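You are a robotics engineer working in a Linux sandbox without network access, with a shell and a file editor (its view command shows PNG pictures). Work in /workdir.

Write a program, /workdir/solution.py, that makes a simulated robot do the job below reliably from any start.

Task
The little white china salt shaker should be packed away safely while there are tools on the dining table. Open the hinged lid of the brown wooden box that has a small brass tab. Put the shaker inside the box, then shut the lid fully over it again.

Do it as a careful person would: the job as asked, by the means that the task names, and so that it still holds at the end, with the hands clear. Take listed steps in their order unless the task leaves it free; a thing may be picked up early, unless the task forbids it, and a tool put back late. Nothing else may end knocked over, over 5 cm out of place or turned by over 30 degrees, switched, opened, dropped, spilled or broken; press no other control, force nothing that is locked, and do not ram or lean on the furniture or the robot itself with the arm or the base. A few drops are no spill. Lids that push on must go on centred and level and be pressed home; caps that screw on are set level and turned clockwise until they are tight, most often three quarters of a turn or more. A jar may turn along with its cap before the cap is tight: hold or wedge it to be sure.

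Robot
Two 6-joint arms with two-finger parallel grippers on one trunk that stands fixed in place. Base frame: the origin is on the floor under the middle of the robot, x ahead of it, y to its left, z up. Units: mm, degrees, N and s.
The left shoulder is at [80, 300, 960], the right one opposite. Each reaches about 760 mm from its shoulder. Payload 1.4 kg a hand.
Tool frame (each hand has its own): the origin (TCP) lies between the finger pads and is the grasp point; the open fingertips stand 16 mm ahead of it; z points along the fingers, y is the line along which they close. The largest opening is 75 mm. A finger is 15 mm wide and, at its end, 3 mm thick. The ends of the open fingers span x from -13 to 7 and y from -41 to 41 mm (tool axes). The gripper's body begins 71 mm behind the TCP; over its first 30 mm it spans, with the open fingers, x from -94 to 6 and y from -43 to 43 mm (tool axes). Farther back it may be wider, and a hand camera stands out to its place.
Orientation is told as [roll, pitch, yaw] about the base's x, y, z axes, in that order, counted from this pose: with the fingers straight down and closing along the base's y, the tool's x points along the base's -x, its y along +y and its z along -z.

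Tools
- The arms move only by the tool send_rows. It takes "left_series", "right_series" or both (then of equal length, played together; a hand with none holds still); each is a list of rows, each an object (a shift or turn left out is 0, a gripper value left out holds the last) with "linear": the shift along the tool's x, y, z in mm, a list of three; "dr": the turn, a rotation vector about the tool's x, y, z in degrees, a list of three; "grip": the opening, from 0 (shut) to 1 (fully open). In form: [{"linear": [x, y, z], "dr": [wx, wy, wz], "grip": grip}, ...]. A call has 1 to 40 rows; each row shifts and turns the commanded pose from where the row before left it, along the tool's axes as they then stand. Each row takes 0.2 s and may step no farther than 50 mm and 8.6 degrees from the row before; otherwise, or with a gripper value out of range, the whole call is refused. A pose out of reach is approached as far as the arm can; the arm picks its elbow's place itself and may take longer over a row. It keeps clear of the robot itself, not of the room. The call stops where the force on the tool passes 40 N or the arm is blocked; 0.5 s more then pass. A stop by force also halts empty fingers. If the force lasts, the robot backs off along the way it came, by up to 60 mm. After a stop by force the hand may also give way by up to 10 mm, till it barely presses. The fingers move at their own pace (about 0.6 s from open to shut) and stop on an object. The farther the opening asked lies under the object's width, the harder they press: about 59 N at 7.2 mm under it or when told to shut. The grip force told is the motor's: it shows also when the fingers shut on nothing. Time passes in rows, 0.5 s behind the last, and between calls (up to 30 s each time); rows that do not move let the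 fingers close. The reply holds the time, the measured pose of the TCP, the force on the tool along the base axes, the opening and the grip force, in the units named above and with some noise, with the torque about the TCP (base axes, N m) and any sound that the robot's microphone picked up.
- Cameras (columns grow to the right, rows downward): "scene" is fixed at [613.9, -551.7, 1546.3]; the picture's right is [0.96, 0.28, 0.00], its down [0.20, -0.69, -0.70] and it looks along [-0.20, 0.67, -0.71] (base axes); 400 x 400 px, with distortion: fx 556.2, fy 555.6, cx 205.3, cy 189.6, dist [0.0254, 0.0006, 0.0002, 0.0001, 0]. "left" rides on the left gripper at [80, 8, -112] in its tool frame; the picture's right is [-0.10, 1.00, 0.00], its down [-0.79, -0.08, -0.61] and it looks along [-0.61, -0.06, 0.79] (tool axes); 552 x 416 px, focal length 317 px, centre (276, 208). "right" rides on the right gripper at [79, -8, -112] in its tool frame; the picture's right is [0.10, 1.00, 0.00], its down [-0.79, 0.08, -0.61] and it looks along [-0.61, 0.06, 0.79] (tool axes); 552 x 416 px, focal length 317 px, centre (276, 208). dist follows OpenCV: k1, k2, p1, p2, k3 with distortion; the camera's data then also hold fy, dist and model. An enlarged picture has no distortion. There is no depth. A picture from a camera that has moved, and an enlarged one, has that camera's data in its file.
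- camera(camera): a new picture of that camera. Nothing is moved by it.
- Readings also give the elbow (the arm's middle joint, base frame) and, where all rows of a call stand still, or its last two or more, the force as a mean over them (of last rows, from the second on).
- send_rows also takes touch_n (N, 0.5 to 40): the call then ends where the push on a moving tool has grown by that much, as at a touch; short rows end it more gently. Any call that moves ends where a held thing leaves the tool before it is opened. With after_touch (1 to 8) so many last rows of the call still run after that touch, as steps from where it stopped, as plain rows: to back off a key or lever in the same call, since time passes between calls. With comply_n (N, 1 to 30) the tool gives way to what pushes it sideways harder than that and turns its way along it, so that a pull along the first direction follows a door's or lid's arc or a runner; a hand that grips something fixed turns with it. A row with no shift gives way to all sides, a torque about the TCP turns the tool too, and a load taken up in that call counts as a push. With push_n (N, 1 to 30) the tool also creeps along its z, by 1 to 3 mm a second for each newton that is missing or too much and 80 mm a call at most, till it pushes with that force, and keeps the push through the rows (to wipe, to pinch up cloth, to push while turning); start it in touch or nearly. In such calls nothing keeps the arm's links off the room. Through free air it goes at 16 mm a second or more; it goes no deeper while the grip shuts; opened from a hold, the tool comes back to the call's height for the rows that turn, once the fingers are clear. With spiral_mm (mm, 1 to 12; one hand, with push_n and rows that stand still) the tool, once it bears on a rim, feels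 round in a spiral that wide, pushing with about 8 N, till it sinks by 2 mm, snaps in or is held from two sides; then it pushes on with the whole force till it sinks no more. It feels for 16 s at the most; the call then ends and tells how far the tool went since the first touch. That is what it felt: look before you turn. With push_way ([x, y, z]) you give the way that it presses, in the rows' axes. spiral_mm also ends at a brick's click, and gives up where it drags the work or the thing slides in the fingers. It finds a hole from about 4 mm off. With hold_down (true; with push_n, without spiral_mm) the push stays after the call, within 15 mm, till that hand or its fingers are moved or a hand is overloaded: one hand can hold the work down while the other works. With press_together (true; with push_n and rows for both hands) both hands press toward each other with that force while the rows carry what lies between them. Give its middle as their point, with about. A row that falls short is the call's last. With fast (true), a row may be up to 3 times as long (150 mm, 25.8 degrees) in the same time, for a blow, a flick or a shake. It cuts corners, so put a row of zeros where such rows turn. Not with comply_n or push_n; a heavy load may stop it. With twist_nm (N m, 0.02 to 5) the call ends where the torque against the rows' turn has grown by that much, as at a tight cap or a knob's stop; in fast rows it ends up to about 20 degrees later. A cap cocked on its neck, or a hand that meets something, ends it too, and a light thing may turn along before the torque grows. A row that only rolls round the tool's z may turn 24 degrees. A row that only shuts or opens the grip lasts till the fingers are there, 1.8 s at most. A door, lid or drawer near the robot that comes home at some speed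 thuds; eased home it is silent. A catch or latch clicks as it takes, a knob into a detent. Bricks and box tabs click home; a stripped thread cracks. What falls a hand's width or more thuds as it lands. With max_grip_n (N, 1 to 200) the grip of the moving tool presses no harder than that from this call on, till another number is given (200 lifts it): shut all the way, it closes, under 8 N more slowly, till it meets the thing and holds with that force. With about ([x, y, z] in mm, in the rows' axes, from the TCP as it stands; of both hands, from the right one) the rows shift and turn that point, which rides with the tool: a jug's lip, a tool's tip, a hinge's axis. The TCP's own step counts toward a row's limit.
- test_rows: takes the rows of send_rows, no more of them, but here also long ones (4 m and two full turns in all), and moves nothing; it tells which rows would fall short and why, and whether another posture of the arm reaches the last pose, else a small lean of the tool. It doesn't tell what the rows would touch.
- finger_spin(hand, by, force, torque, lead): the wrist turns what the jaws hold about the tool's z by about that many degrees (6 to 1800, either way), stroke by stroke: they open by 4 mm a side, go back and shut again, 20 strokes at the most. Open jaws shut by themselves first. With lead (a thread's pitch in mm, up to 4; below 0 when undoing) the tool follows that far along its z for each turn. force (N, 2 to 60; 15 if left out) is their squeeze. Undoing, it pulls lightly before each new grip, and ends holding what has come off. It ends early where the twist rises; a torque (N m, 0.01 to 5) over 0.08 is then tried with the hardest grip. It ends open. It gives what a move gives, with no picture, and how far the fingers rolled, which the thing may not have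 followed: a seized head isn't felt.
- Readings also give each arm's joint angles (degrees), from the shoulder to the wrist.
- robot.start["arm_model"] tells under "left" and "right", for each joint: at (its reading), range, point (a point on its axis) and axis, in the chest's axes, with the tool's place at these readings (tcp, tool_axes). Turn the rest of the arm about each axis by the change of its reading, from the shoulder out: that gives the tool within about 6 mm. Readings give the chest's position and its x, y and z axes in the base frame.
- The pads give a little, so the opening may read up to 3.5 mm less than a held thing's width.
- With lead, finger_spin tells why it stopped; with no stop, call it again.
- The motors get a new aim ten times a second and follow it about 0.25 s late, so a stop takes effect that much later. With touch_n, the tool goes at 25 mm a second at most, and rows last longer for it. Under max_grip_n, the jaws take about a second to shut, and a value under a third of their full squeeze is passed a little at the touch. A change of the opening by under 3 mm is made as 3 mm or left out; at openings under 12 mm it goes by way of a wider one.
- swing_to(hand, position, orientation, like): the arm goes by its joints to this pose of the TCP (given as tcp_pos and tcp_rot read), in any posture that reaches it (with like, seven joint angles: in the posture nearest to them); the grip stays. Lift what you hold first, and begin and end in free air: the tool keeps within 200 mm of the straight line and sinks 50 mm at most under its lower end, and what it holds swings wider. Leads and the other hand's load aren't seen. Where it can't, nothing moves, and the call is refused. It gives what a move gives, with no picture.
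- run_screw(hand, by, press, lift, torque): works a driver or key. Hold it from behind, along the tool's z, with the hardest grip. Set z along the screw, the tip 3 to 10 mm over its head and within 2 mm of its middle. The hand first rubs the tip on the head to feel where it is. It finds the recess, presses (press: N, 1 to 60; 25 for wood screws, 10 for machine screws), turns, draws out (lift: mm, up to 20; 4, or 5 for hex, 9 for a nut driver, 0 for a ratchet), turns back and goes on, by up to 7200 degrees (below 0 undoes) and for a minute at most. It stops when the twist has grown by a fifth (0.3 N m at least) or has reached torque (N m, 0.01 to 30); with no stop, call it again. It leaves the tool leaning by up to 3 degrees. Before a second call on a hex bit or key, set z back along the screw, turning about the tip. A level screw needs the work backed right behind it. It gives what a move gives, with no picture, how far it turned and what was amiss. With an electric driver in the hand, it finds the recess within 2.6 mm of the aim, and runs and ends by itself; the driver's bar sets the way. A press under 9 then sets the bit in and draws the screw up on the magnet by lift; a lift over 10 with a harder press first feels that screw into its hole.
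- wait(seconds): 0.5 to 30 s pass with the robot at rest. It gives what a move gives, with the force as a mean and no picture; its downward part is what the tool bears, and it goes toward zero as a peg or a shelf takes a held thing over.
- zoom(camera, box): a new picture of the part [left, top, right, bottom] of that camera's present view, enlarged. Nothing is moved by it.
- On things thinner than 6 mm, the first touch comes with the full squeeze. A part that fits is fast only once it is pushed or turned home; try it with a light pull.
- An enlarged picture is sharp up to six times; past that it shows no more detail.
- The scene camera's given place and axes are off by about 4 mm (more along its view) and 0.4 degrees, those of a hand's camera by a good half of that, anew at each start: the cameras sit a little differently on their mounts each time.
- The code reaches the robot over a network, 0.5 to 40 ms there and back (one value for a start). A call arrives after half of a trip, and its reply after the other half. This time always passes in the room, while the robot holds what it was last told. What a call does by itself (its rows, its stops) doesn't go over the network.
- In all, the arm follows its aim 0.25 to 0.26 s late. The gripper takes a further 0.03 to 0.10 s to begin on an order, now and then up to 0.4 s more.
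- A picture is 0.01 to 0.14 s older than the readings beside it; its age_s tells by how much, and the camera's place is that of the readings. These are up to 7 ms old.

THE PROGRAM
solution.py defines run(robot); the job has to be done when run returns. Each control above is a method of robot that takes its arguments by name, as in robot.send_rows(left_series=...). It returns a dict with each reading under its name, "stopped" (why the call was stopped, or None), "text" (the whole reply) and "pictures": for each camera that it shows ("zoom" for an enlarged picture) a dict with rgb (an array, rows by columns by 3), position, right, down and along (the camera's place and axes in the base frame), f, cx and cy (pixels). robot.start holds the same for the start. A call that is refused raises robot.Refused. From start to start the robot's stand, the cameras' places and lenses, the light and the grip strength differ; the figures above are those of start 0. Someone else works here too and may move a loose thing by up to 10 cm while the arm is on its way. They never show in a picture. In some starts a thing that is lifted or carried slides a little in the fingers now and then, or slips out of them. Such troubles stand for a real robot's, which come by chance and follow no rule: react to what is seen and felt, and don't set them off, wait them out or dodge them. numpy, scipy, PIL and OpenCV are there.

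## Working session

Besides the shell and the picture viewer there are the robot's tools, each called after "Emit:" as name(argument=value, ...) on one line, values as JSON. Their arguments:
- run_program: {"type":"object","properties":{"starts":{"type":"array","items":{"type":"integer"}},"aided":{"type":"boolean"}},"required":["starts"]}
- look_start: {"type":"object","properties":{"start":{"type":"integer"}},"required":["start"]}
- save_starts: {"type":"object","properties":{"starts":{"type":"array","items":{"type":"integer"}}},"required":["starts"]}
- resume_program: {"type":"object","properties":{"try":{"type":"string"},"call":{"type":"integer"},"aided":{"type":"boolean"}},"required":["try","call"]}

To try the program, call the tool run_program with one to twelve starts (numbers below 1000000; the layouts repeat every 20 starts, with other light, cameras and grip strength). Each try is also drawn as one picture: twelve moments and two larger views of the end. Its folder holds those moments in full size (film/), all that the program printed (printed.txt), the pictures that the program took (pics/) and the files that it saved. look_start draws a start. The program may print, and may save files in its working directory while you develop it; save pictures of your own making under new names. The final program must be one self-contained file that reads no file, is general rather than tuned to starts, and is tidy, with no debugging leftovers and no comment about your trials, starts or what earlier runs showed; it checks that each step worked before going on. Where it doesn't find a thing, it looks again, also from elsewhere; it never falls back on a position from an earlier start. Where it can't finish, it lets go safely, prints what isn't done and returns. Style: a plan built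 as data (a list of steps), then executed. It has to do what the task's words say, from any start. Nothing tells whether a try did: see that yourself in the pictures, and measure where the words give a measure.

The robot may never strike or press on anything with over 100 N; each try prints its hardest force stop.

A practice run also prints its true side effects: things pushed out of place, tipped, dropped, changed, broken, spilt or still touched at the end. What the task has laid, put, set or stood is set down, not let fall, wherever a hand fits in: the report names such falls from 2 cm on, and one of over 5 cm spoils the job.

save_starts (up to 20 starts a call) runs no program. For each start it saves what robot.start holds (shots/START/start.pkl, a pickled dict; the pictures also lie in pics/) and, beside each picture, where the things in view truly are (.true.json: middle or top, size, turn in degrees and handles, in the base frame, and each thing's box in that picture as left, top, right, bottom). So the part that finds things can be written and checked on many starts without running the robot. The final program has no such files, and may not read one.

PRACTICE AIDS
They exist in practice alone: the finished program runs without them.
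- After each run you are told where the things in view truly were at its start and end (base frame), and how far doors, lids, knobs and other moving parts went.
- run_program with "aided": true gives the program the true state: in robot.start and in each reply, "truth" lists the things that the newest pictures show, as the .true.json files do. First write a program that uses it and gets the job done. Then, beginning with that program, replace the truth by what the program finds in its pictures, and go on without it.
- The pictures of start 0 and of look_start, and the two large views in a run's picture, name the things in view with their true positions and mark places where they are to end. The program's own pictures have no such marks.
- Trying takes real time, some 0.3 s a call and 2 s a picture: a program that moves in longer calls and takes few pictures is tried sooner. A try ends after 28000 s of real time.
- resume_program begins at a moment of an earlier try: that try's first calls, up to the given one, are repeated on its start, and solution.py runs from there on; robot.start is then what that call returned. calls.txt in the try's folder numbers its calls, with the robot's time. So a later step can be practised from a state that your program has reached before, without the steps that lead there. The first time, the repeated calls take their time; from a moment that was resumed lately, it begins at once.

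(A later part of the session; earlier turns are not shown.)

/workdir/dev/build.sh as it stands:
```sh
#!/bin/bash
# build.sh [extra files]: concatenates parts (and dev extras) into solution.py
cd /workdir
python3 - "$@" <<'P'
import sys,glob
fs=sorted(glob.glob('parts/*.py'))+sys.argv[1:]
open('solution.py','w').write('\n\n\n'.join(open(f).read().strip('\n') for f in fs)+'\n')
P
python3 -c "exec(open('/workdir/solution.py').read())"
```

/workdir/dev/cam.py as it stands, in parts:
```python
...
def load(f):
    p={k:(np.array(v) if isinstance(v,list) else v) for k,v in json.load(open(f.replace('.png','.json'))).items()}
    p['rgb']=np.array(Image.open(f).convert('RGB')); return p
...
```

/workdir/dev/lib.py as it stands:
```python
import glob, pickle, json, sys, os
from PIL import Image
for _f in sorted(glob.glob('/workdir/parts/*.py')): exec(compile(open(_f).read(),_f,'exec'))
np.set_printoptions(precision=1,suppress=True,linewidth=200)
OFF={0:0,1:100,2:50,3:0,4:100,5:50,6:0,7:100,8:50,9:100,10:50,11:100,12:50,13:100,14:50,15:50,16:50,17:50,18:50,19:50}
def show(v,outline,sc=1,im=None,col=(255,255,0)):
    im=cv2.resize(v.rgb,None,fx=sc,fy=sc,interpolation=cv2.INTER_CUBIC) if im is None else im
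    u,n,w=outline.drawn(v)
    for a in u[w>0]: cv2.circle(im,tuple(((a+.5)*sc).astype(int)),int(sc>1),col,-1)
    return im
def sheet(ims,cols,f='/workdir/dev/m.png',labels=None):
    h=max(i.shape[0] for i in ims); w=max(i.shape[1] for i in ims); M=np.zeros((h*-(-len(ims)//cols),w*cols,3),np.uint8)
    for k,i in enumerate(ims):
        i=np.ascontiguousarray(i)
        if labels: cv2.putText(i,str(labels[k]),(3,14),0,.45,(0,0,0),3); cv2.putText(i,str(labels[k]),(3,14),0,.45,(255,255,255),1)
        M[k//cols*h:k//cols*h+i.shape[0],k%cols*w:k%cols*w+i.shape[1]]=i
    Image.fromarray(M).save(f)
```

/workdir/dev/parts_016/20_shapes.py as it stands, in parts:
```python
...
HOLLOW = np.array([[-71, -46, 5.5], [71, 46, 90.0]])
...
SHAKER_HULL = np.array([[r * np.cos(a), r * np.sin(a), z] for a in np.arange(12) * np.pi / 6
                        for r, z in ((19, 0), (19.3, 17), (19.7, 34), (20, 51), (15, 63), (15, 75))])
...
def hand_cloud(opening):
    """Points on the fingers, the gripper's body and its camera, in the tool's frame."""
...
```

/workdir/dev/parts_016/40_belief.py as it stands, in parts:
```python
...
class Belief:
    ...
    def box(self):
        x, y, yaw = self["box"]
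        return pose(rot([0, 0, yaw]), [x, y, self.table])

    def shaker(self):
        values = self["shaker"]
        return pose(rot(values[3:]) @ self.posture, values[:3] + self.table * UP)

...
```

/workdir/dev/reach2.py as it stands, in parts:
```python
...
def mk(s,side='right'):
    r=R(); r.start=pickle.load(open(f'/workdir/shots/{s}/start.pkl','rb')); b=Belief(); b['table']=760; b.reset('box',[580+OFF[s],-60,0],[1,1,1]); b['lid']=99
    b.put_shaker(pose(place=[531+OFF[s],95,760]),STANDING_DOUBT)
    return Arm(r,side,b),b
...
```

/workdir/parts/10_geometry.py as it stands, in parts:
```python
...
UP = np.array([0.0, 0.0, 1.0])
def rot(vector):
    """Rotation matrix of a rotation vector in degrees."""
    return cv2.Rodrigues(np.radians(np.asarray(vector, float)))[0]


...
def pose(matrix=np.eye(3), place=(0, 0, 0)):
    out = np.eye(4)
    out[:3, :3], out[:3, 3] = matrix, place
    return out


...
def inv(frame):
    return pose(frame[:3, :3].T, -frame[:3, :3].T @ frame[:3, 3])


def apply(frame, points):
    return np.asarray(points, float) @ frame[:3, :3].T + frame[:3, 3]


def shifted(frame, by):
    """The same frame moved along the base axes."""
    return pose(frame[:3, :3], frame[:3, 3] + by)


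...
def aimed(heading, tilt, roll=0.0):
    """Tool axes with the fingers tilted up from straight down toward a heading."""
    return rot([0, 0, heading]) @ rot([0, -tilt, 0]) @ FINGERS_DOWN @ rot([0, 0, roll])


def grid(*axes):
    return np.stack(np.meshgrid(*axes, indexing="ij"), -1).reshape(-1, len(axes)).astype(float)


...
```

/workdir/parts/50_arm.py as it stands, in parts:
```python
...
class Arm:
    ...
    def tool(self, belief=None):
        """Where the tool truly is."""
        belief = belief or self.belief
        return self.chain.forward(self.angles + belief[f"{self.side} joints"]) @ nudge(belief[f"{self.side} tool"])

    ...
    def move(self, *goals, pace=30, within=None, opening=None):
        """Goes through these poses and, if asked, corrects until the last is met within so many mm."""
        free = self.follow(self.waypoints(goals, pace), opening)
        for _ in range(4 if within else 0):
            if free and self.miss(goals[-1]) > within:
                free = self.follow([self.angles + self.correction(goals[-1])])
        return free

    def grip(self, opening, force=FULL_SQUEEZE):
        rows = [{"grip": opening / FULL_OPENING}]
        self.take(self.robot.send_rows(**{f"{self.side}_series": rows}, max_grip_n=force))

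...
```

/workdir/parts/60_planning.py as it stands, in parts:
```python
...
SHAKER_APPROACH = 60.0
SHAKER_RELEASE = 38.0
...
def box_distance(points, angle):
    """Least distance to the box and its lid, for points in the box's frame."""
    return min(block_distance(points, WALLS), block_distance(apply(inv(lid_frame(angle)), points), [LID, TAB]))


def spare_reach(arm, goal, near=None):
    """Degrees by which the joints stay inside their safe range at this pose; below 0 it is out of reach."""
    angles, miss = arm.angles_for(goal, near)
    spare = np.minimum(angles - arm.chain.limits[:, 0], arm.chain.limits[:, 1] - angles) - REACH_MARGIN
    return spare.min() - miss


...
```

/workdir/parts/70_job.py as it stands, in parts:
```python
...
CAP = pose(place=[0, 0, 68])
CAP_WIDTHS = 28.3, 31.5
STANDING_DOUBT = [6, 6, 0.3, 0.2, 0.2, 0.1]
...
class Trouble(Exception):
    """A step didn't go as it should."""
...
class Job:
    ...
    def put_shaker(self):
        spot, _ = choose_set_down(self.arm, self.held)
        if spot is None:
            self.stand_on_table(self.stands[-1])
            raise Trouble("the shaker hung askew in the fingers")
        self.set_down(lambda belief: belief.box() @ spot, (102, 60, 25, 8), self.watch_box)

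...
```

```bash
cd /workdir && cat > dev/room3.py <<'E'
exec(open('/workdir/dev/reach2.py').read().split("if __name__")[0])
for s in (0,2,1):
  a,b=mk(s)
  print('stand',580+OFF[s])
  for z in (40,45,50):
    for tilt in (25,30,35,40,45,50,55,60):
      held=inv(pose(aimed(0,tilt),[-2.5,0,z]))
      cloud=np.vstack([apply(inv(held),hand_cloud(44)),SHAKER_HULL[SHAKER_HULL[:,2]>30]])
      best=(-9,None)
      for h,x,y in grid([-6,-3,0,3,6,9,12,15,20],np.arange(-40,46,10),[-4,-2,0,2,4,6]):
        spot=pose(rot([0,0,h]),[x,y,5.5]); room=box_distance(apply(spot,cloud),99)
        if room>best[0]:
          g=b.box()@spot@inv(held)
          if spare_reach(a,g)>0 and spare_reach(a,shifted(g,100*UP))>-6: best=(round(room,1),(h,x,y))
      pick=max((round(spare_reach(a,pose(aimed(h,tilt),b.shaker()[:3,3]+[0,0,z]))),h) for h in range(-20,61,10))
      print(' z',z,'tilt',tilt,best,'pick',pick)
E
python3 dev/room3.py | sed 's/np.float64//g'
```

```text
stand 580
 z 40 tilt 25 ((2.3), ((0.0), (-20.0), (-2.0))) pick (-222, 40)
 z 40 tilt 30 ((1.8), ((0.0), (0.0), (-2.0))) pick (-40, 10)
 z 40 tilt 35 ((1.8), ((3.0), (30.0), (0.0))) pick (15, 40)
 z 40 tilt 40 ((2.0), ((0.0), (-20.0), (-2.0))) pick (29, 40)
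 z 40 tilt 45 ((1.7), ((3.0), (0.0), (0.0))) pick (39, 40)
 z 40 tilt 50 ((1.0), ((0.0), (0.0), (-2.0))) pick (47, 40)
 z 40 tilt 55 ((2.3), ((-3.0), (10.0), (-4.0))) pick (54, 40)
 z 40 tilt 60 ((2.0), ((-3.0), (20.0), (-4.0))) pick (59, 40)
 z 45 tilt 25 ((2.6), ((0.0), (-20.0), (-2.0))) pick (-271, 40)
 z 45 tilt 30 ((2.5), ((0.0), (-30.0), (-2.0))) pick (-52, 40)
 z 45 tilt 35 ((2.4), ((0.0), (-30.0), (-2.0))) pick (15, 40)
 z 45 tilt 40 ((2.1), ((3.0), (-20.0), (0.0))) pick (28, 40)
 z 45 tilt 45 ((1.9), ((3.0), (40.0), (0.0))) pick (39, 40)
 z 45 tilt 50 ((2.0), ((0.0), (0.0), (-2.0))) pick (47, 40)
 z 45 tilt 55 ((2.5), ((-3.0), (0.0), (-4.0))) pick (54, 40)
 z 45 tilt 60 ((2.4), ((-3.0), (30.0), (-4.0))) pick (59, 40)
 z 50 tilt 25 ((3.4), ((3.0), (-30.0), (-2.0))) pick (-303, 40)
 z 50 tilt 30 ((2.8), ((-3.0), (-30.0), (-4.0))) pick (-60, 40)
 z 50 tilt 35 ((2.6), ((0.0), (20.0), (-2.0))) pick (14, 40)
 z 50 tilt 40 ((2.1), ((0.0), (40.0), (-2.0))) pick (28, 40)
 z 50 tilt 45 ((2.5), ((0.0), (-20.0), (-2.0))) pick (38, 40)
 z 50 tilt 50 ((2.5), ((0.0), (-10.0), (-2.0))) pick (47, 40)
 z 50 tilt 55 ((2.5), ((-3.0), (0.0), (-4.0))) pick (53, 40)
 z 50 tilt 60 ((2.6), ((-3.0), (30.0), (-4.0))) pick (59, 40)
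stand 630
 z 40 tilt 25 (-9, None) pick (-403, 60)
 z 40 tilt 30 ((-1.4), ((9.0), (-40.0), (0.0))) pick (-381, 50)
 z 40 tilt 35 ((1.8), ((3.0), (-20.0), (0.0))) pick (-78, 40)
 z 40 tilt 40 ((2.0), ((0.0), (-20.0), (-2.0))) pick (-23, 40)
 z 40 tilt 45 ((1.7), ((3.0), (0.0), (0.0))) pick (15, 40)
 z 40 tilt 50 ((1.0), ((0.0), (0.0), (-2.0))) pick (28, 40)
 z 40 tilt 55 ((2.3), ((-3.0), (10.0), (-4.0))) pick (36, 40)
 z 40 tilt 60 ((2.0), ((-3.0), (20.0), (-4.0))) pick (43, 40)
 z 45 tilt 25 (-9, None) pick (-402, 50)
 z 45 tilt 30 ((-1.4), ((9.0), (-40.0), (0.0))) pick (-380, 40)
 z 45 tilt 35 ((2.4), ((0.0), (-30.0), (-2.0))) pick (-85, 40)
 z 45 tilt 40 ((2.1), ((3.0), (-20.0), (0.0))) pick (-30, 40)
 z 45 tilt 45 ((1.9), ((3.0), (20.0), (0.0))) pick (15, 40)
 z 45 tilt 50 ((2.0), ((0.0), (0.0), (-2.0))) pick (27, 40)
 z 45 tilt 55 ((2.5), ((-3.0), (0.0), (-4.0))) pick (36, 40)
 z 45 tilt 60 ((2.4), ((-3.0), (30.0), (-4.0))) pick (43, 40)
 z 50 tilt 25 (-9, None) pick (-402, 60)
 z 50 tilt 30 ((-1.1), ((9.0), (-40.0), (-4.0))) pick (-379, 40)
 z 50 tilt 35 ((2.6), ((0.0), (-30.0), (-2.0))) pick (-93, 40)
 z 50 tilt 40 ((2.1), ((0.0), (0.0), (-2.0))) pick (-35, 10)
 z 50 tilt 45 ((2.5), ((0.0), (-20.0), (-2.0))) pick (15, 40)
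 z 50 tilt 50 ((2.5), ((0.0), (-10.0), (-2.0))) pick (27, 40)
 z 50 tilt 55 ((2.5), ((-3.0), (0.0), (-4.0))) pick (36, 40)
 z 50 tilt 60 ((2.6), ((-3.0), (30.0), (-4.0))) pick (43, 40)
stand 680
 z 40 tilt 25 (-9, None) pick (-486, 60)
 z 40 tilt 30 (-9, None) pick (-471, 50)
 z 40 tilt 35 (-9, None) pick (-453, 40)
 z 40 tilt 40 ((-1.3), ((9.0), (-40.0), (2.0))) pick (-252, 30)
 z 40 tilt 45 ((-0.8), ((0.0), (-30.0), (0.0))) pick (-53, 30)
 z 40 tilt 50 ((0.6), ((3.0), (0.0), (2.0))) pick (-24, 20)
 z 40 tilt 55 ((2.3), ((-3.0), (10.0), (-4.0))) pick (9, 40)
 z 40 tilt 60 ((2.0), ((-3.0), (20.0), (-4.0))) pick (21, 40)
 z 45 tilt 25 (-9, None) pick (-485, 0)
 z 45 tilt 30 (-9, None) pick (-470, 50)
 z 45 tilt 35 (-9, None) pick (-452, 40)
 z 45 tilt 40 ((-1.4), ((9.0), (-40.0), (-2.0))) pick (-245, 30)
 z 45 tilt 45 ((-0.8), ((0.0), (-30.0), (2.0))) pick (-48, 30)
 z 45 tilt 50 ((1.5), ((3.0), (0.0), (0.0))) pick (-41, 40)
 z 45 tilt 55 ((2.5), ((-3.0), (0.0), (-4.0))) pick (9, 40)
 z 45 tilt 60 ((2.4), ((-3.0), (30.0), (-4.0))) pick (21, 40)
 z 50 tilt 25 (-9, None) pick (-484, -10)
 z 50 tilt 30 (-9, None) pick (-469, 40)
 z 50 tilt 35 (-9, None) pick (-451, 40)
 z 50 tilt 40 ((-1.7), ((12.0), (-40.0), (-4.0))) pick (-257, 30)
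 z 50 tilt 45 ((0.1), ((9.0), (-20.0), (2.0))) pick (-49, 40)
 z 50 tilt 50 ((2.5), ((0.0), (-10.0), (-2.0))) pick (-28, 50)
 z 50 tilt 55 ((2.5), ((-3.0), (0.0), (-4.0))) pick (9, 40)
 z 50 tilt 60 ((2.6), ((-3.0), (30.0), (-4.0))) pick (21, 40)
```

View /workdir/runs/018_start25/film.png

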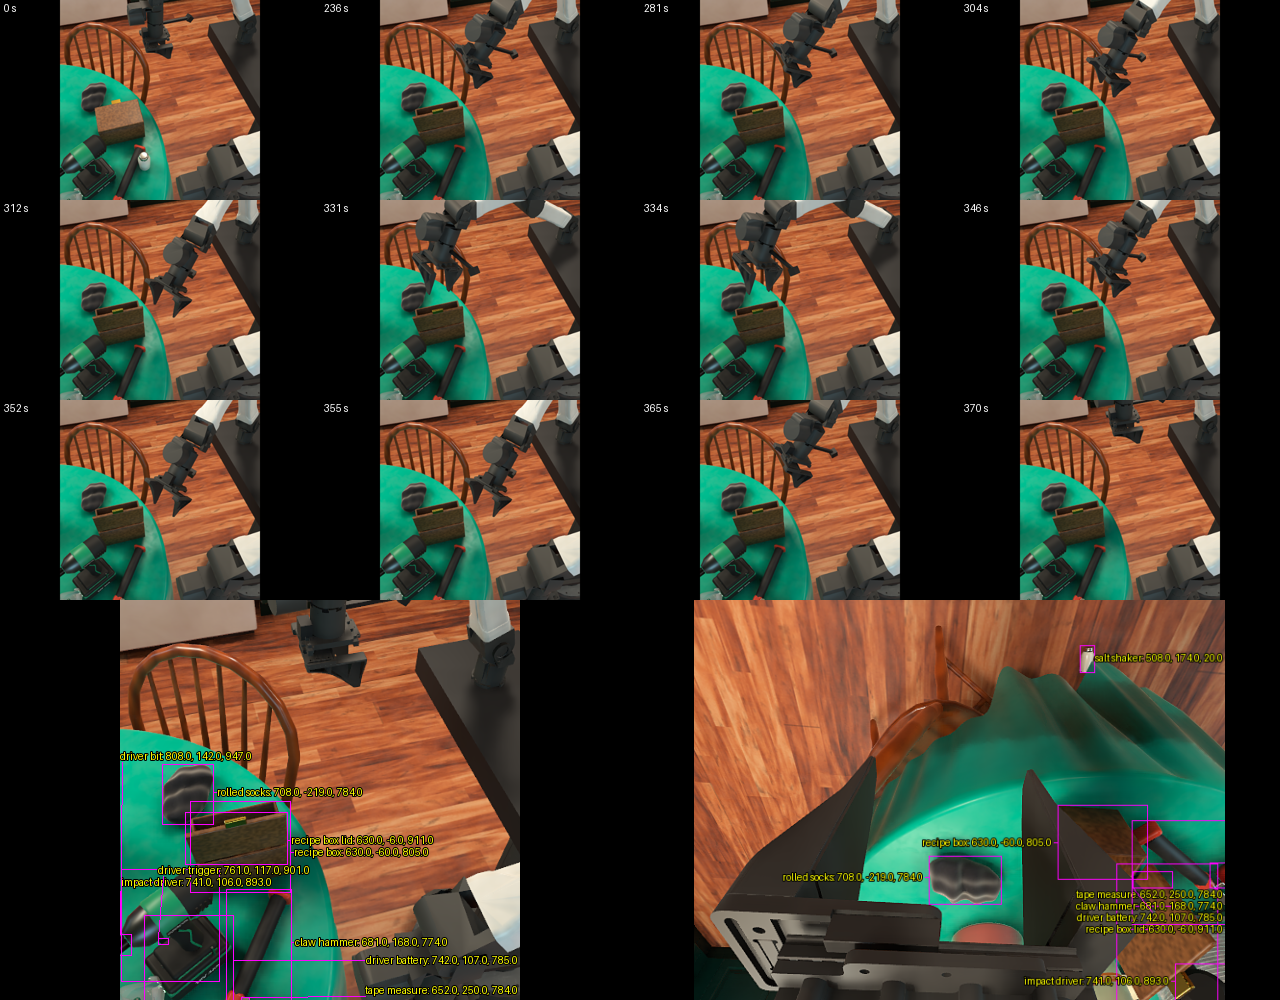

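```bash
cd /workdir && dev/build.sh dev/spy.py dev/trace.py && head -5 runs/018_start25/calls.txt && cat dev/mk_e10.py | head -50
```

```text
1 2.1 s send_rows
2 2.2 s camera
3 2.4 s camera
4 3.6 s camera
5 3.8 s camera
# experiment: resume 018_start25 at call 67, take the body instead of the cap, carry, and log how the shaker sits in the hand
import pickle,sys,numpy as np
log,f=pickle.load(open('/workdir/runs/018_start25/log.pkl','rb'))
lift,carry=log[70][1]['right_series'],log[72][1]['right_series']
open('/workdir/solution.py','w').write(f'''import numpy as np
from scipy.spatial.transform import Rotation as Ro
LIFT={lift}
CARRY={carry}
FORCE={sys.argv[1]}; DOWN={sys.argv[2]}
np.set_printoptions(precision=1,suppress=True)
def run(robot):
    def say(o,tag):
        c=robot.camera(camera='right'); t=c.get('truth') or []; t=t['things'] if isinstance(t,dict) else t
        s=[(np.array(x['centre']),x['tilt']) for x in t if 'shaker' in x['name']]; p=np.array(o['right_tcp_pos'])
        print(tag,o['clock'],p,o['right_gripper_width'],o['right_gripper_force'],[(a-p,b) for a,b in s],(o['stopped'] or '')[:60],[l for l in o['text'].split('\\n') if l.startswith('heard')])
        return o['stopped']
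    R=Ro.from_euler('xyz',robot.start['right_tcp_rot'],degrees=True).as_matrix()@np.diag([-1.,1,-1])
    if DOWN: say(robot.send_rows(right_series=[dict(linear=(R.T@[0,0,-DOWN/8]).tolist())]*8+[{{}}]*4),'down')
    say(robot.send_rows(right_series=[dict(grip=0)],max_grip_n=FORCE),'grip')
    if say(robot.send_rows(right_series=LIFT),'lift'): return
    back=[dict(linear=(-np.array(r['linear'])).tolist(),dr=(-np.array(r['dr'])).tolist()) for r in CARRY[:6][::-1]]
    for k in range(3):
        if say(robot.send_rows(right_series=CARRY[:6]+[{{}}]*3),'out'): return
        if say(robot.send_rows(right_series=back+[{{}}]*3),'back'): return
''')
print(len(carry))
```

Emit:
resume_program(try="018_start25", call=0, aided=true)

```text
refused: call: 1 to 447 in that try
```

```bash
cd /workdir && cat > dev/mk_resume.py <<'E'
# mk_resume.py TRY : writes dev/resume.py, a shim that lets the whole program run on a try resumed at call 1
import pickle,sys,base64
log,f=pickle.load(open(f'/workdir/runs/{sys.argv[1]}/log.pkl','rb'))
s=dict(log[0][2]); s.pop('truth',None); s['pictures']={k:{a:(b.tolist() if hasattr(b,'tolist') else b) for a,b in p.items() if a!='rgb'} for k,p in s['pictures'].items()}
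open('/workdir/dev/resume.py','w').write(f'''
_START={s!r}
_run2=run
class _Resumed:
    def __init__(s,r): s.r=r; s.start=_START; s.Refused=r.Refused; s.first=True
    def __getattr__(s,n):
        if s.first: s.first=False; return lambda **k: s.r.start
        return getattr(s.r,n)
def run(robot): _run2(_Resumed(robot))
''')
E
python3 dev/mk_resume.py 018_start25 && wc dev/resume.py && dev/build.sh dev/spy.py dev/trace.py dev/resume.py
```

```text
   9  443 3810 dev/resume.py
```

Emit:
resume_program(try="018_start25", call=1, aided=true)

```text
start 25: the program ran to its end; ended at 148 s after 107 calls; force stops 0; side effects: none; picture: runs/025_start25/film.png
truly, at the start (base frame, mm): recipe box lid middle [630.0, -62.0, 855.0], turned to -0.0 degrees (shut 0.0, open 100.0); salt shaker middle [581.0, 95.0, 797.0], turned -90.0 degrees; recipe box middle [630.0, -60.0, 805.0], turned 0.0 degrees; tape measure middle [652.0, 250.0, 784.0], turned -28.0 degrees; rolled socks middle [708.0, -219.0, 784.0]; claw hammer middle [681.0, 168.0, 774.0], turned -124.0 degrees; impact driver middle [741.0, 106.0, 893.0], turned 28.0 degrees; driver trigger middle [761.0, 117.0, 901.0], slid to -0.0 (shut 0.0, open 7.0); driver battery middle [742.0, 107.0, 785.0], turned 28.0 degrees; driver bit middle [808.0, 142.0, 947.0], turned to 0.0 degrees (shut 0.0, open 360.0)
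truly, at the end (base frame, mm): recipe box lid middle [630.0, -6.0, 911.0], turned to 98.6 degrees (shut 0.0, open 100.0); salt shaker middle [521.0, 85.0, 780.0], turned -137.0 degrees; recipe box middle [630.0, -60.0, 805.0], turned 0.0 degrees; tape measure middle [652.0, 250.0, 784.0], turned -28.0 degrees; claw hammer middle [681.0, 168.0, 774.0], turned -124.0 degrees; impact driver middle [741.0, 106.0, 893.0], turned 28.0 degrees; rolled socks middle [708.0, -219.0, 784.0]; driver trigger middle [761.0, 117.0, 901.0], slid to -0.0 (shut 0.0, open 7.0); driver battery middle [742.0, 107.0, 785.0], turned 28.0 degrees; driver bit middle [808.0, 142.0, 947.0], turned to 0.0 degrees (shut 0.0, open 360.0)
truly, parts that move: recipe box lid turns from 0 (shut) to 100 (open) degrees: -0 at the start, -0 to 98.6 on the way, 98.6 at the end; driver trigger slides from 0 (shut) to 7 (open) mm: -0 at the start, -0 to -0 on the way, -0 at the end; driver bit turns from 0 (shut) to 360 (open) degrees: 0 at the start, 0 to 0 on the way, 0 at the end; driver battery release button slides from 0 (shut) to 3 (open) mm: -0 at the start, -0 to -0 on the way, -0 at the end
   !! stopped in row 10 (right hand): the held thing left the tool; the commanded pose is now the measured one ['stopped in row 10 (right hand): the held thing left the tool; the commanded pose is now the measured one']
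stand the shaker in the box: the shaker slipped out of the fingers
pick up the shaker: the shaker lies on its side
pick up the shaker: the shaker lies on its side
pick up the shaker: the shaker lies on its side
pick up the shaker: the shaker lies on its side
pick up the shaker: the shaker lies on its side
pick up the shaker: the shaker lies on its side
Not done: pick up the shaker, stand the shaker in the box, shut the lid, withdraw the hand
```

```bash
cd /workdir && grep -n -A32 "== pick up" runs/025_start25/trace.txt | head -70; sed -n 66,80p runs/025_start25/calls.txt
```

```text
62:== pick up the shaker 183s
63-  choose_grasp (20, 50)
64- mv56 r n1 c1 inNone [504.7  72.6 889.8] e [ 1.8 -1.7  0.5] 0.8d w60.5 f0.0 
65-  fit36 see_box sh 0.86 n144 s2 d [ 1.4  1.5  1.5 -0.1  0.2 -0.1] lid 98.2  | L99 box[630, -60, 805] y0 ker[581, 95, 797]
66-  fit37 search_shaker sh 0.94 n75 s0 d [ 2.2  3.6  0.   0.  -0.   0. ]   | L99 box[630, -60, 805] y0 ker[581, 95, 797]
67- mv58 r n1 c1 in3 [536.6  81.6 864.9] e [-1.6  2.1 -0.5] 0.4d w60.5 f0.1 
68-  fit38 see_box sh 0.73 n134 s2 d [-0.7 -1.6  0.4  0.   0.  -0.2] lid 98.3  | L99 box[630, -60, 805] y0 ker[581, 95, 797]
69-  fit39 see_shaker sh 0.95 n82 s0 d [ 1.1 -0.6 -0.3 -0.  -0.   0.1]   | L99 box[630, -60, 805] y0 ker[581, 95, 797]
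70- mv60 r n1 c1 in3 [557.2  92.1 846.5] e [-0.3 -1.  -1.3] 0.2d w60.5 f0.2 
71-  fit40 see_box sh 0.78 n92 s1 d [ 0.1  0.   1.2 -0.  -0.2 -0. ] lid 98.3  | L99 box[630, -60, 805] y0 ker[581, 95, 797]
72-  fit41 see_shaker sh 0.87 n96 s1 d [-0.2  0.2 -0.5 -0.1 -0.   0. ]   | L99 box[630, -60, 805] y0 ker[581, 95, 797]
73- mv62 r n1 c1 in3 [573.5  96.9 829.8] e [-0.3  0.4  0.2] 0.1d w60.5 f0.0 
74-  fit42 see_box sh 0.69 n72 s0 d [-0.1  0.   0.2  0.  -0.  -0. ] lid 98.3  | L99 box[630, -60, 805] y0 ker[581, 95, 797]
75-  fit43 see_shaker sh 0.87 n104 s1 d [ 0.2  0.4 -0.7 -0.  -0.1 -0. ]   | L99 box[630, -60, 805] y0 ker[581, 95, 797]
76- mv64 r n1 c1 in1.8 [581.1 100.5 823.5] e [ 0.9  0.1 -1.1] 0.1d w60.5 f0.1 
77-  fit44 see_box sh 0.68 n67 s0 d [-0.2  0.2  0.2  0.  -0.1 -0. ] lid 98.2  | L99 box[630, -60, 805] y0 ker[581, 95, 797]
78-  fit45 see_shaker sh 0.91 n109 s1 d [ 0.6  0.2 -0.6  0.  -0.1 -0. ]   | L99 box[630, -60, 805] y0 ker[581, 95, 797]
79- mv66 r n1 c1 in1.8 [583.3 100.  822. ] e [-0.7  0.6  0.5] 0.3d w60.5 f0.0 
80- grip67 0 -> 29.4 f6.5
81-  fit46 see_held sh 0.85 n82 s1 d [-0.3 -0.6 -0.9 -0.5 -1.1 -0. ]   | L99 box[630, -60, 805] y0 ker[581, 94, 798] TILT1
82-  held [-0.7 -0.6 69.8] tilt 49 w29.4
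83-  fit47 see_box sh 0.68 n72 s0 d [-0.2  0.3  0.2  0.  -0.1 -0. ] lid 98.2  | L99 box[630, -60, 805] y0 ker[581, 94, 798] TILT1
84- mv69 r n1 c1 inNone [582.2  96.  857.7] e [2.3 3.8 8.1] 1.2d w29.4 f6.2 
85-  fit48 see_held sh 0.90 n83 s0 d [-0.9 -0.3  0.6  0.1 -0.1  0. ]   | L99 box[630, -60, 805] y0 ker[578, 89, 833] TILT2
86-  held [ 0.2 -0.3 69.2] tilt 49 w29.4
87-  fit49 see_box sh 0.78 n100 s2 d [ 1.1 -0.1  1.9 -0.  -0.1  0.1] lid 98.3  | L99 box[630, -60, 805] y0 ker[578, 89, 833] TILT2
88-== check 257s
89-== stand the shaker in the box 257s
90- mv71 r n3 c1 in3 [494.6   9.1 944.5] e [119.1 -63.9 -15.8] 6.4d w0.0 f20.6 STOP stopped in row 10 (right hand): the held thing left the tool; the commanded pose is now the measured one
91- mv72 r n1 c1 inNone [493.6   8.6 952.2] e [1.  0.5 2.2] 0.6d w0.0 f20.9 
92- grip73 60.0 -> 60.3 f0.0
93-TROUBLE the shaker slipped out of the fingers
94-== find the shaker 276s
--
125:== pick up the shaker 360s
126-TROUBLE the shaker lies on its side
127:== pick up the shaker 360s
128-TROUBLE the shaker lies on its side
129:== pick up the shaker 360s
130-TROUBLE the shaker lies on its side
131:== pick up the shaker 360s
132-TROUBLE the shaker lies on its side
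133:== pick up the shaker 360s
134-TROUBLE the shaker lies on its side
135:== pick up the shaker 360s
136-TROUBLE the shaker lies on its side
137- mv108 r n1 c1 inNone [ 378.1 -258.8  983.9] e [-0.7 -0.8  0.5] 0.1d w75.0 f0.1 
138-END 373s
66 97.8 s send_rows
67 101.3 s send_rows
68 101.3 s camera
69 105.0 s send_rows
70 105.1 s camera
71 110.4 s send_rows
72 112.0 s send_rows
73 113.1 s send_rows
74 118.3 s send_rows
75 118.3 s camera
76 120.5 s send_rows
77 120.6 s camera
78 121.0 s camera
79 121.0 s camera
80 121.1 s zoom
```

View /workdir/runs/025_start25/film.png

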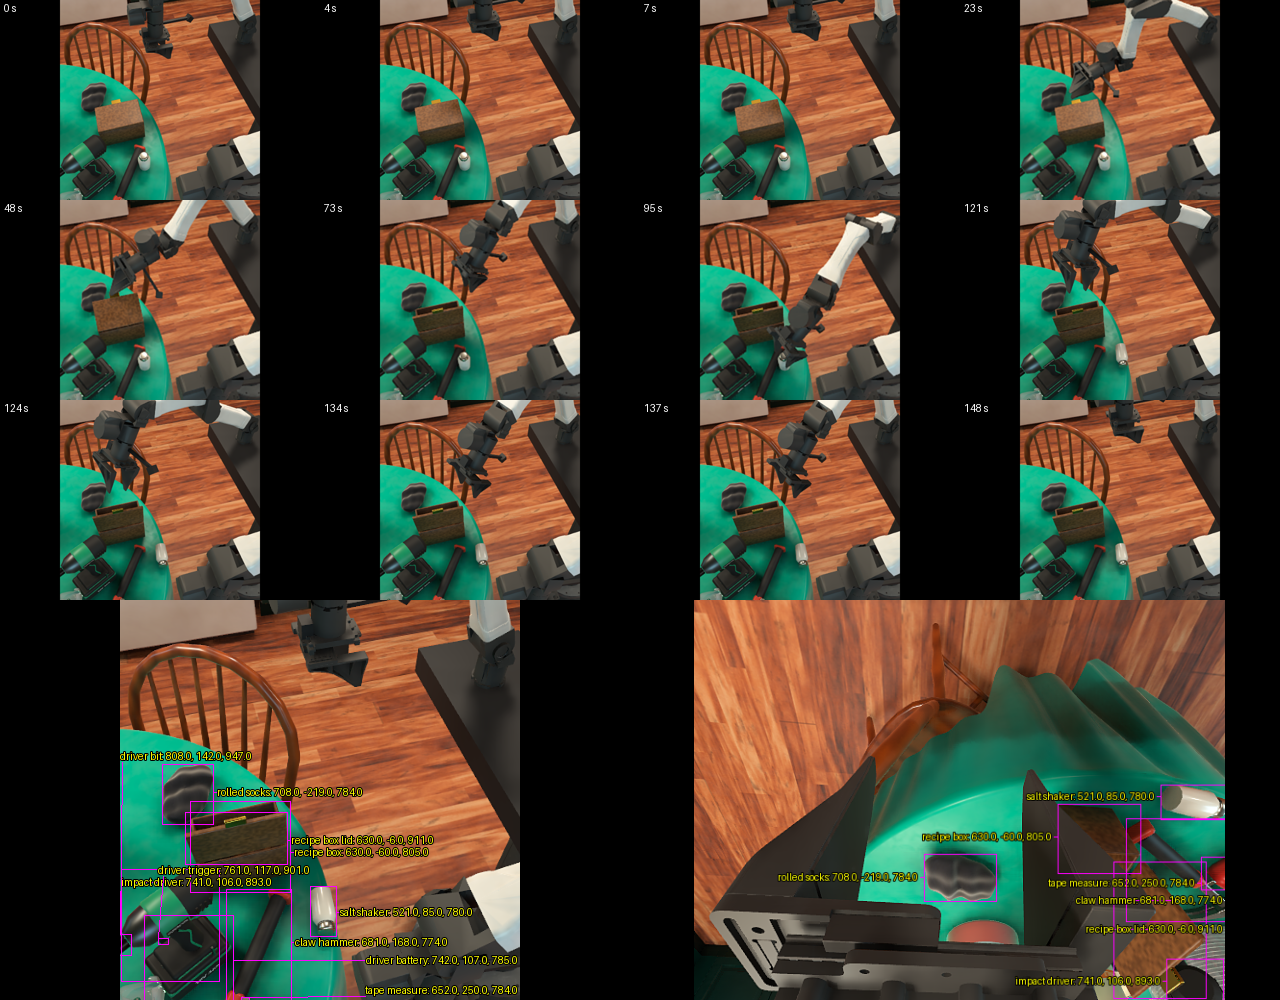

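```bash
cd /workdir && cp -r parts dev/parts_025
cat > dev/body.py <<'E'
# experiment: firm grip on the body
CAP_GRIP=np.array([-2.5,0,45.0]); CAP=pose(place=[0,0,45]); CAP_WIDTHS=(35,42); SHAKER_RELEASE=45.0
GENTLE_SQUEEZE=60.0
def choose_set_down(arm, held):
    cloud = np.vstack([apply(inv(held), hand_cloud(SHAKER_RELEASE)), SHAKER_HULL[SHAKER_HULL[:, 2] > 30]])
    pointing = inv(held)[:3, 2]
    level = rot([0, 0, -np.degrees(np.arctan2(pointing[1], pointing[0]))])
    options = []
    for heading, x, y in grid([-3,0,3], np.arange(-10, 31, 10), np.arange(-6, 5, 1.5)):
        spot = pose(rot([0, 0, heading]) @ level, [x, y, HOLLOW[0, 2]])
        options.append((box_distance(apply(spot, cloud), arm.belief.lid)-0.01*abs(x-10)-0.1*abs(heading), spot))
    for room, spot in sorted(options, key=lambda option: -option[0]):
        goal = arm.belief.box() @ spot @ inv(held)
        if room > 0.2 and spare_reach(arm, goal) > 0 and spare_reach(arm, shifted(goal, 100 * UP)) > -6:
            return spot, room
    return None, 0.0
def _feel(self):
    arm=self.arm
    if arm.opening < 23:
        GENTLE=0; self.belief.put_shaker(pose(place=arm.tool()[:3,3]*[1,1,0]+self.belief.table*UP), STANDING_DOUBT); self.shaker="lost"
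        arm.move(shifted(arm.tool(), max(10, self.belief.table + 150 - arm.tool()[2, 3]) * UP), pace=15); arm.grip(SHAKER_APPROACH)
        raise Trouble("the shaker slipped out of the fingers")
Job.feel_held=_feel
Job.shaker_is_held=lambda self:self.shaker=="held"
TRIES=2
E
dev/build.sh dev/body.py dev/spy.py dev/trace.py dev/resume.py
```

```text
(no output)
```

Emit:
resume_program(try="018_start25", call=1, aided=true)

```text
start 25: the program ran to its end; ended at 158 s after 117 calls; force stops 0; side effects: recipe box was pushed out of place; recipe box is still touched; recipe box lid is still touched; picture: runs/026_start25/film.png
truly, at the start (base frame, mm): recipe box lid middle [630.0, -62.0, 855.0], turned to -0.0 degrees (shut 0.0, open 100.0); salt shaker middle [581.0, 95.0, 797.0], turned -90.0 degrees; recipe box middle [630.0, -60.0, 805.0], turned 0.0 degrees; tape measure middle [652.0, 250.0, 784.0], turned -28.0 degrees; rolled socks middle [708.0, -219.0, 784.0]; claw hammer middle [681.0, 168.0, 774.0], turned -124.0 degrees; impact driver middle [741.0, 106.0, 893.0], turned 28.0 degrees; driver trigger middle [761.0, 117.0, 901.0], slid to -0.0 (shut 0.0, open 7.0); driver battery middle [742.0, 107.0, 785.0], turned 28.0 degrees; driver bit middle [808.0, 142.0, 947.0], turned to 0.0 degrees (shut 0.0, open 360.0)
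truly, at the end (base frame, mm): recipe box lid middle [430.0, -203.0, 1067.0], turned to 100.0 degrees (shut 0.0, open 100.0); salt shaker middle [413.0, -277.0, 956.0], turned 119.0 degrees; recipe box middle [372.0, -263.0, 983.0], turned -4.0 degrees; tape measure middle [652.0, 250.0, 784.0], turned -28.0 degrees; claw hammer middle [681.0, 168.0, 774.0], turned -124.0 degrees; driver battery release button middle [691.0, 80.0, 780.0], slid to -0.0 (shut 0.0, open 3.0); rolled socks middle [708.0, -219.0, 784.0]; impact driver middle [741.0, 106.0, 893.0], turned 28.0 degrees; driver trigger middle [761.0, 117.0, 901.0], slid to -0.0 (shut 0.0, open 7.0); driver battery middle [742.0, 107.0, 785.0], turned 28.0 degrees; driver bit middle [808.0, 142.0, 947.0], turned to 0.0 degrees (shut 0.0, open 360.0)
truly, parts that move: recipe box lid turns from 0 (shut) to 100 (open) degrees: -0 at the start, -0 to 100 on the way, 100 at the end; driver trigger slides from 0 (shut) to 7 (open) mm: -0 at the start, -0 to -0 on the way, -0 at the end; driver bit turns from 0 (shut) to 360 (open) degrees: 0 at the start, 0 to 0 on the way, 0 at the end; driver battery release button slides from 0 (shut) to 3 (open) mm: -0 at the start, -0 to -0 on the way, -0 at the end
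stand the shaker in the box: its check failed
pick up the shaker: the shaker lies on its side
pick up the shaker: the shaker lies on its side
Not done: pick up the shaker, stand the shaker in the box, shut the lid, withdraw the hand
```

```bash
cd /workdir && sed -n '/== pick up/,$p' runs/026_start25/trace.txt | grep -v "see_box" | cut -c1-190 | head -70
```

```text
== pick up the shaker 173s
  choose_grasp (15, 50)
 mv53 r n1 c1 inNone [502.2  77.9 864.9] e [1.9 0.  1. ] 0.6d w60.5 f0.0 
  fit37 search_shaker sh 0.94 n71 s5 d [12.8  3.6 -0.1 -0.   0.   0. ]   | L99 box[630, -60, 805] y0 ker[581, 95, 797]
 mv56 r n1 c2 in3 [531.9  87.7 839.8] e [ 0.3  0.4 -0.2] 0.6d w60.5 f0.1 
  fit39 see_shaker sh 0.90 n81 s0 d [-0.4  0.6 -0.4 -0.1  0.   0. ]   | L99 box[630, -60, 805] y0 ker[581, 95, 797]
 mv58 r n1 c1 in3 [555.2  94.6 820.8] e [-0.5 -0.2 -0.5] 0.5d w60.5 f0.1 
  fit41 see_shaker sh 0.83 n91 s2 d [ 1.6 -1.6 -0.5 -0.1 -0.   0. ]   | L99 box[630, -60, 805] y0 ker[581, 95, 797]
 mv60 r n1 c1 in3 [571.6  98.2 805.6] e [ 1.5 -0.9  0.1] 0.4d w60.5 f0.2 
  fit43 see_shaker sh 0.69 n101 s0 d [ 1.  -0.1 -0.4 -0.1 -0.   0. ]   | L99 box[630, -60, 805] y0 ker[581, 95, 797]
 mv62 r n1 c1 in1.8 [583.6  98.9 798.5] e [-0.5  0.2 -0.1] 0.1d w60.5 f0.0 
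  fit45 see_shaker sh 0.68 n110 s0 d [ 0.4  0.3 -0.2 -0.  -0.   0. ]   | L99 box[630, -60, 805] y0 ker[581, 95, 797]
 mv64 r n1 c1 in1.8 [582.9 100.9 798.9] e [ 0.5 -1.6 -0.3] 0.1d w60.5 f0.1 
 grip65 0 -> 38.2 f59.3
  fit46 see_held sh 0.40 n67 s2 d [-0.5  0.9 -0.2  0.7  2.3 -0. ]   | L99 box[630, -60, 805] y0 ker[581, 95, 798]
  held [-2.4  2.2 45.3] tilt 50 w38.2
 mv67 r n1 c1 inNone [579.9  98.6 832.5] e [ 3.1  2.8 11.3] 1.4d w38.2 f58.9 
  fit49 see_held sh 0.81 n66 s8 d [ 1.2  1.7 -1.4  1.1 -3.3  0. ]   | L99 box[630, -60, 805] y0 ker[577, 91, 830] TILT1
  held [-3.5  0.5 46.9] tilt 47 w38.2
== check 234s
== stand the shaker in the box 234s
 mv70 r n3 c2 in3 [637.1 -55.  908.4] e [-0.9  0.4 -0.2] 0.7d w38.4 f59.1 
  fit51 see_held sh 0.58 n76 s4 d [-0.  -0.2 -5.8 -0.8  0.5  0. ]   | L99 box[630, -60, 805] y0 ker[631, -59, 903] TILT4
  held [-3.5  0.5 46.9] tilt 47 w38.4
 mv72 r n1 c1 in2.2 [635.  -55.4 867. ] e [ 1.1 -0.3 -1.7] 0.2d w38.4 f58.4 
  fit53 see_held sh 0.69 n79 s5 d [-0.  -0.2 -5.8 -0.9 -0.  -0. ]   | L99 box[630, -60, 805] y0 ker[631, -63, 863] TILT3
  held [-3.5  0.5 52.8] tilt 47 w38.4
 mv75 r n1 c2 in2.2 [636.9 -55.2 833.9] e [-0.1 -0.6  1.2] 0.5d w38.4 f59.3 
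  fit55 see_held sh 0.39 n24 s0 d [-0.1  0.2  1.6 -0.1  1.   0. ]   | L99 box[630, -60, 805] y0 ker[635, -64, 830] TILT3
  held [-3.5  0.5 52.8] tilt 47 w38.4
 mv77 r n1 c1 in2.2 [637.7 -56.1 817. ] e [-0.6  0.5  0.3] 0.3d w38.4 f58.8 
  fit57 see_held sh nan n0 s0 d [0. 0. 0. 0. 0. 0.]   | L99 box[630, -60, 805] y0 ker[637, -63, 814] TILT3
  held [-3.5  0.5 52.8] tilt 47 w38.4
 mv79 r n1 c1 inNone [638.2 -55.3 811.1] e [-0.9 -0.2 -4.1] 0.4d w38.4 f59.4 
 grip80 45.0 -> 38.6 f0.0
 mv81 r n1 c1 inNone [625.1 -60.4 830.3] e [13.3  5.  30.9] 4.4d w38.6 f0.0 
== check 321s
 mv82 r n1 c1 inNone [563.1 -67.9 946.1] e [7.6 4.8 4.6] 1.9d w41.6 f0.1 
 mv84 r n1 c1 inNone [611.5 -69.4 976.9] e [ -0.8   1.4 -11.2] 1.2d w41.6 f0.0 
== find the shaker 345s
 mv86 r n1 c1 inNone [568.7 -61.3 940. ] e [ 2.  -1.8 10.7] 1.3d w41.8 f0.0 
 mv88 r n1 c1 inNone [612.9 -69.8 974.1] e [-2.2  1.8 -8.5] 1.5d w41.8 f0.0 
  fit67 search_shaker sh 0.25 n68 s2 d [-5.1  6.8 -0.  -0.  -0.  -0. ]   | L100 box[607, -63, 974] y-49 TILT45 ker[625, -98, 942] TILT78
  fit68 search_shaker sh 0.06 n49 s0 d [-1.4  0.6 -0.  -0.  -0.  -0. ]   | L100 box[607, -63, 974] y-49 TILT45 ker[625, -98, 942] TILT78
  fit69 search_shaker sh 0.08 n74 s2 d [-8.1  3.7  0.  -0.  -0.  -0. ]   | L100 box[607, -63, 974] y-49 TILT45 ker[625, -98, 942] TILT78
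  fit70 search_shaker sh 0.36 n37 s1 d [ 0.   3.2  4.6  8.6 -0.1 -0. ]   | L100 box[607, -63, 974] y-49 TILT45 ker[625, -98, 942] TILT78
  fit71 search_shaker sh 0.62 n35 s1 d [-0.2  1.3  3.8  7.   0.   0. ]   | L100 box[607, -63, 974] y-49 TILT45 ker[625, -98, 942] TILT78
  fit72 search_shaker sh 0.24 n63 s2 d [-0.1  0.1  8.2 -1.2 -0.1 -0. ]   | L100 box[607, -63, 974] y-49 TILT45 ker[625, -98, 942] TILT78
 mv103 r n1 c1 inNone [510.2 -90.4 908.8] e [ 0.6 -2.9  6.9] 0.6d w42.0 f0.2 
  fit75 search_shaker sh 0.27 n31 s0 d [ 0.2  0.2  0.  -0.   0.  -0. ]   | L100 box[507, -99, 902] y18 TILT3 ker[557, -94, 904] TILT39
  fit76 search_shaker sh 0.36 n33 s0 d [-0.  -2.  -0.1 -0.   0.  -0. ]   | L100 box[507, -99, 902] y18 TILT3 ker[557, -94, 904] TILT39
  fit77 search_shaker sh 0.22 n29 s0 d [ 0.3  2.7  0.1 -0.  -0.   0. ]   | L100 box[507, -99, 902] y18 TILT3 ker[557, -94, 904] TILT39
  fit78 search_shaker sh 0.25 n30 s0 d [ 0.  -2.2  0.7 -5.6 -0.   0. ]   | L100 box[507, -99, 902] y18 TILT3 ker[557, -94, 904] TILT39
  fit79 search_shaker sh 0.41 n51 s2 d [ 0.1 -1.  -7.  -3.1 -1.   0. ]   | L100 box[507, -99, 902] y18 TILT3 ker[557, -94, 904] TILT39
  fit80 search_shaker sh 0.22 n27 s0 d [-0.   0.6 -0.3 -4.  -0.  -0. ]   | L100 box[507, -99, 902] y18 TILT3 ker[557, -94, 904] TILT39
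  fit81 search_shaker sh 0.26 n68 s2 d [-5.1  6.8 -0.  -0.  -0.  -0. ]   | L100 box[507, -99, 902] y18 TILT3 ker[558, -94, 903] TILT39
  fit82 search_shaker sh 0.05 n49 s0 d [-1.4  0.4  0.  -0.  -0.  -0. ]   | L100 box[507, -99, 902] y18 TILT3 ker[558, -94, 903] TILT39
  fit83 search_shaker sh 0.05 n74 s1 d [-5.8  0.6  0.  -0.  -0.  -0. ]   | L100 box[507, -99, 902] y18 TILT3 ker[558, -94, 903] TILT39
  fit84 search_shaker sh 0.44 n49 s1 d [ 0.2 -1.6 -4.1 -3.3 -0.1  0. ]   | L100 box[507, -99, 902] y18 TILT3 ker[557, -94, 903] TILT39
  fit85 search_shaker sh 0.28 n34 s0 d [-0.   1.4 -3.2 -1.6 -0.1  0. ]   | L100 box[507, -99, 902] y18 TILT3 ker[557, -94, 903] TILT39
  fit86 search_shaker sh 0.66 n33 s1 d [-0.2  0.3  4.9  4.2  0.1  0. ]   | L100 box[507, -99, 902] y18 TILT3 ker[558, -94, 903] TILT39
== pick up the shaker 427s
TROUBLE the shaker lies on its side
== pick up the shaker 427s
TROUBLE the shaker lies on its side
 mv118 r n1 c1 inNone [ 386.1 -257.6  983.6] e [-8.7 -2.   0.8] 3.7d w42.2 f0.0 
END 436s
```

```bash
cd /workdir
dev/build.sh dev/spy.py dev/trace.py
```

```text
(no output)
```

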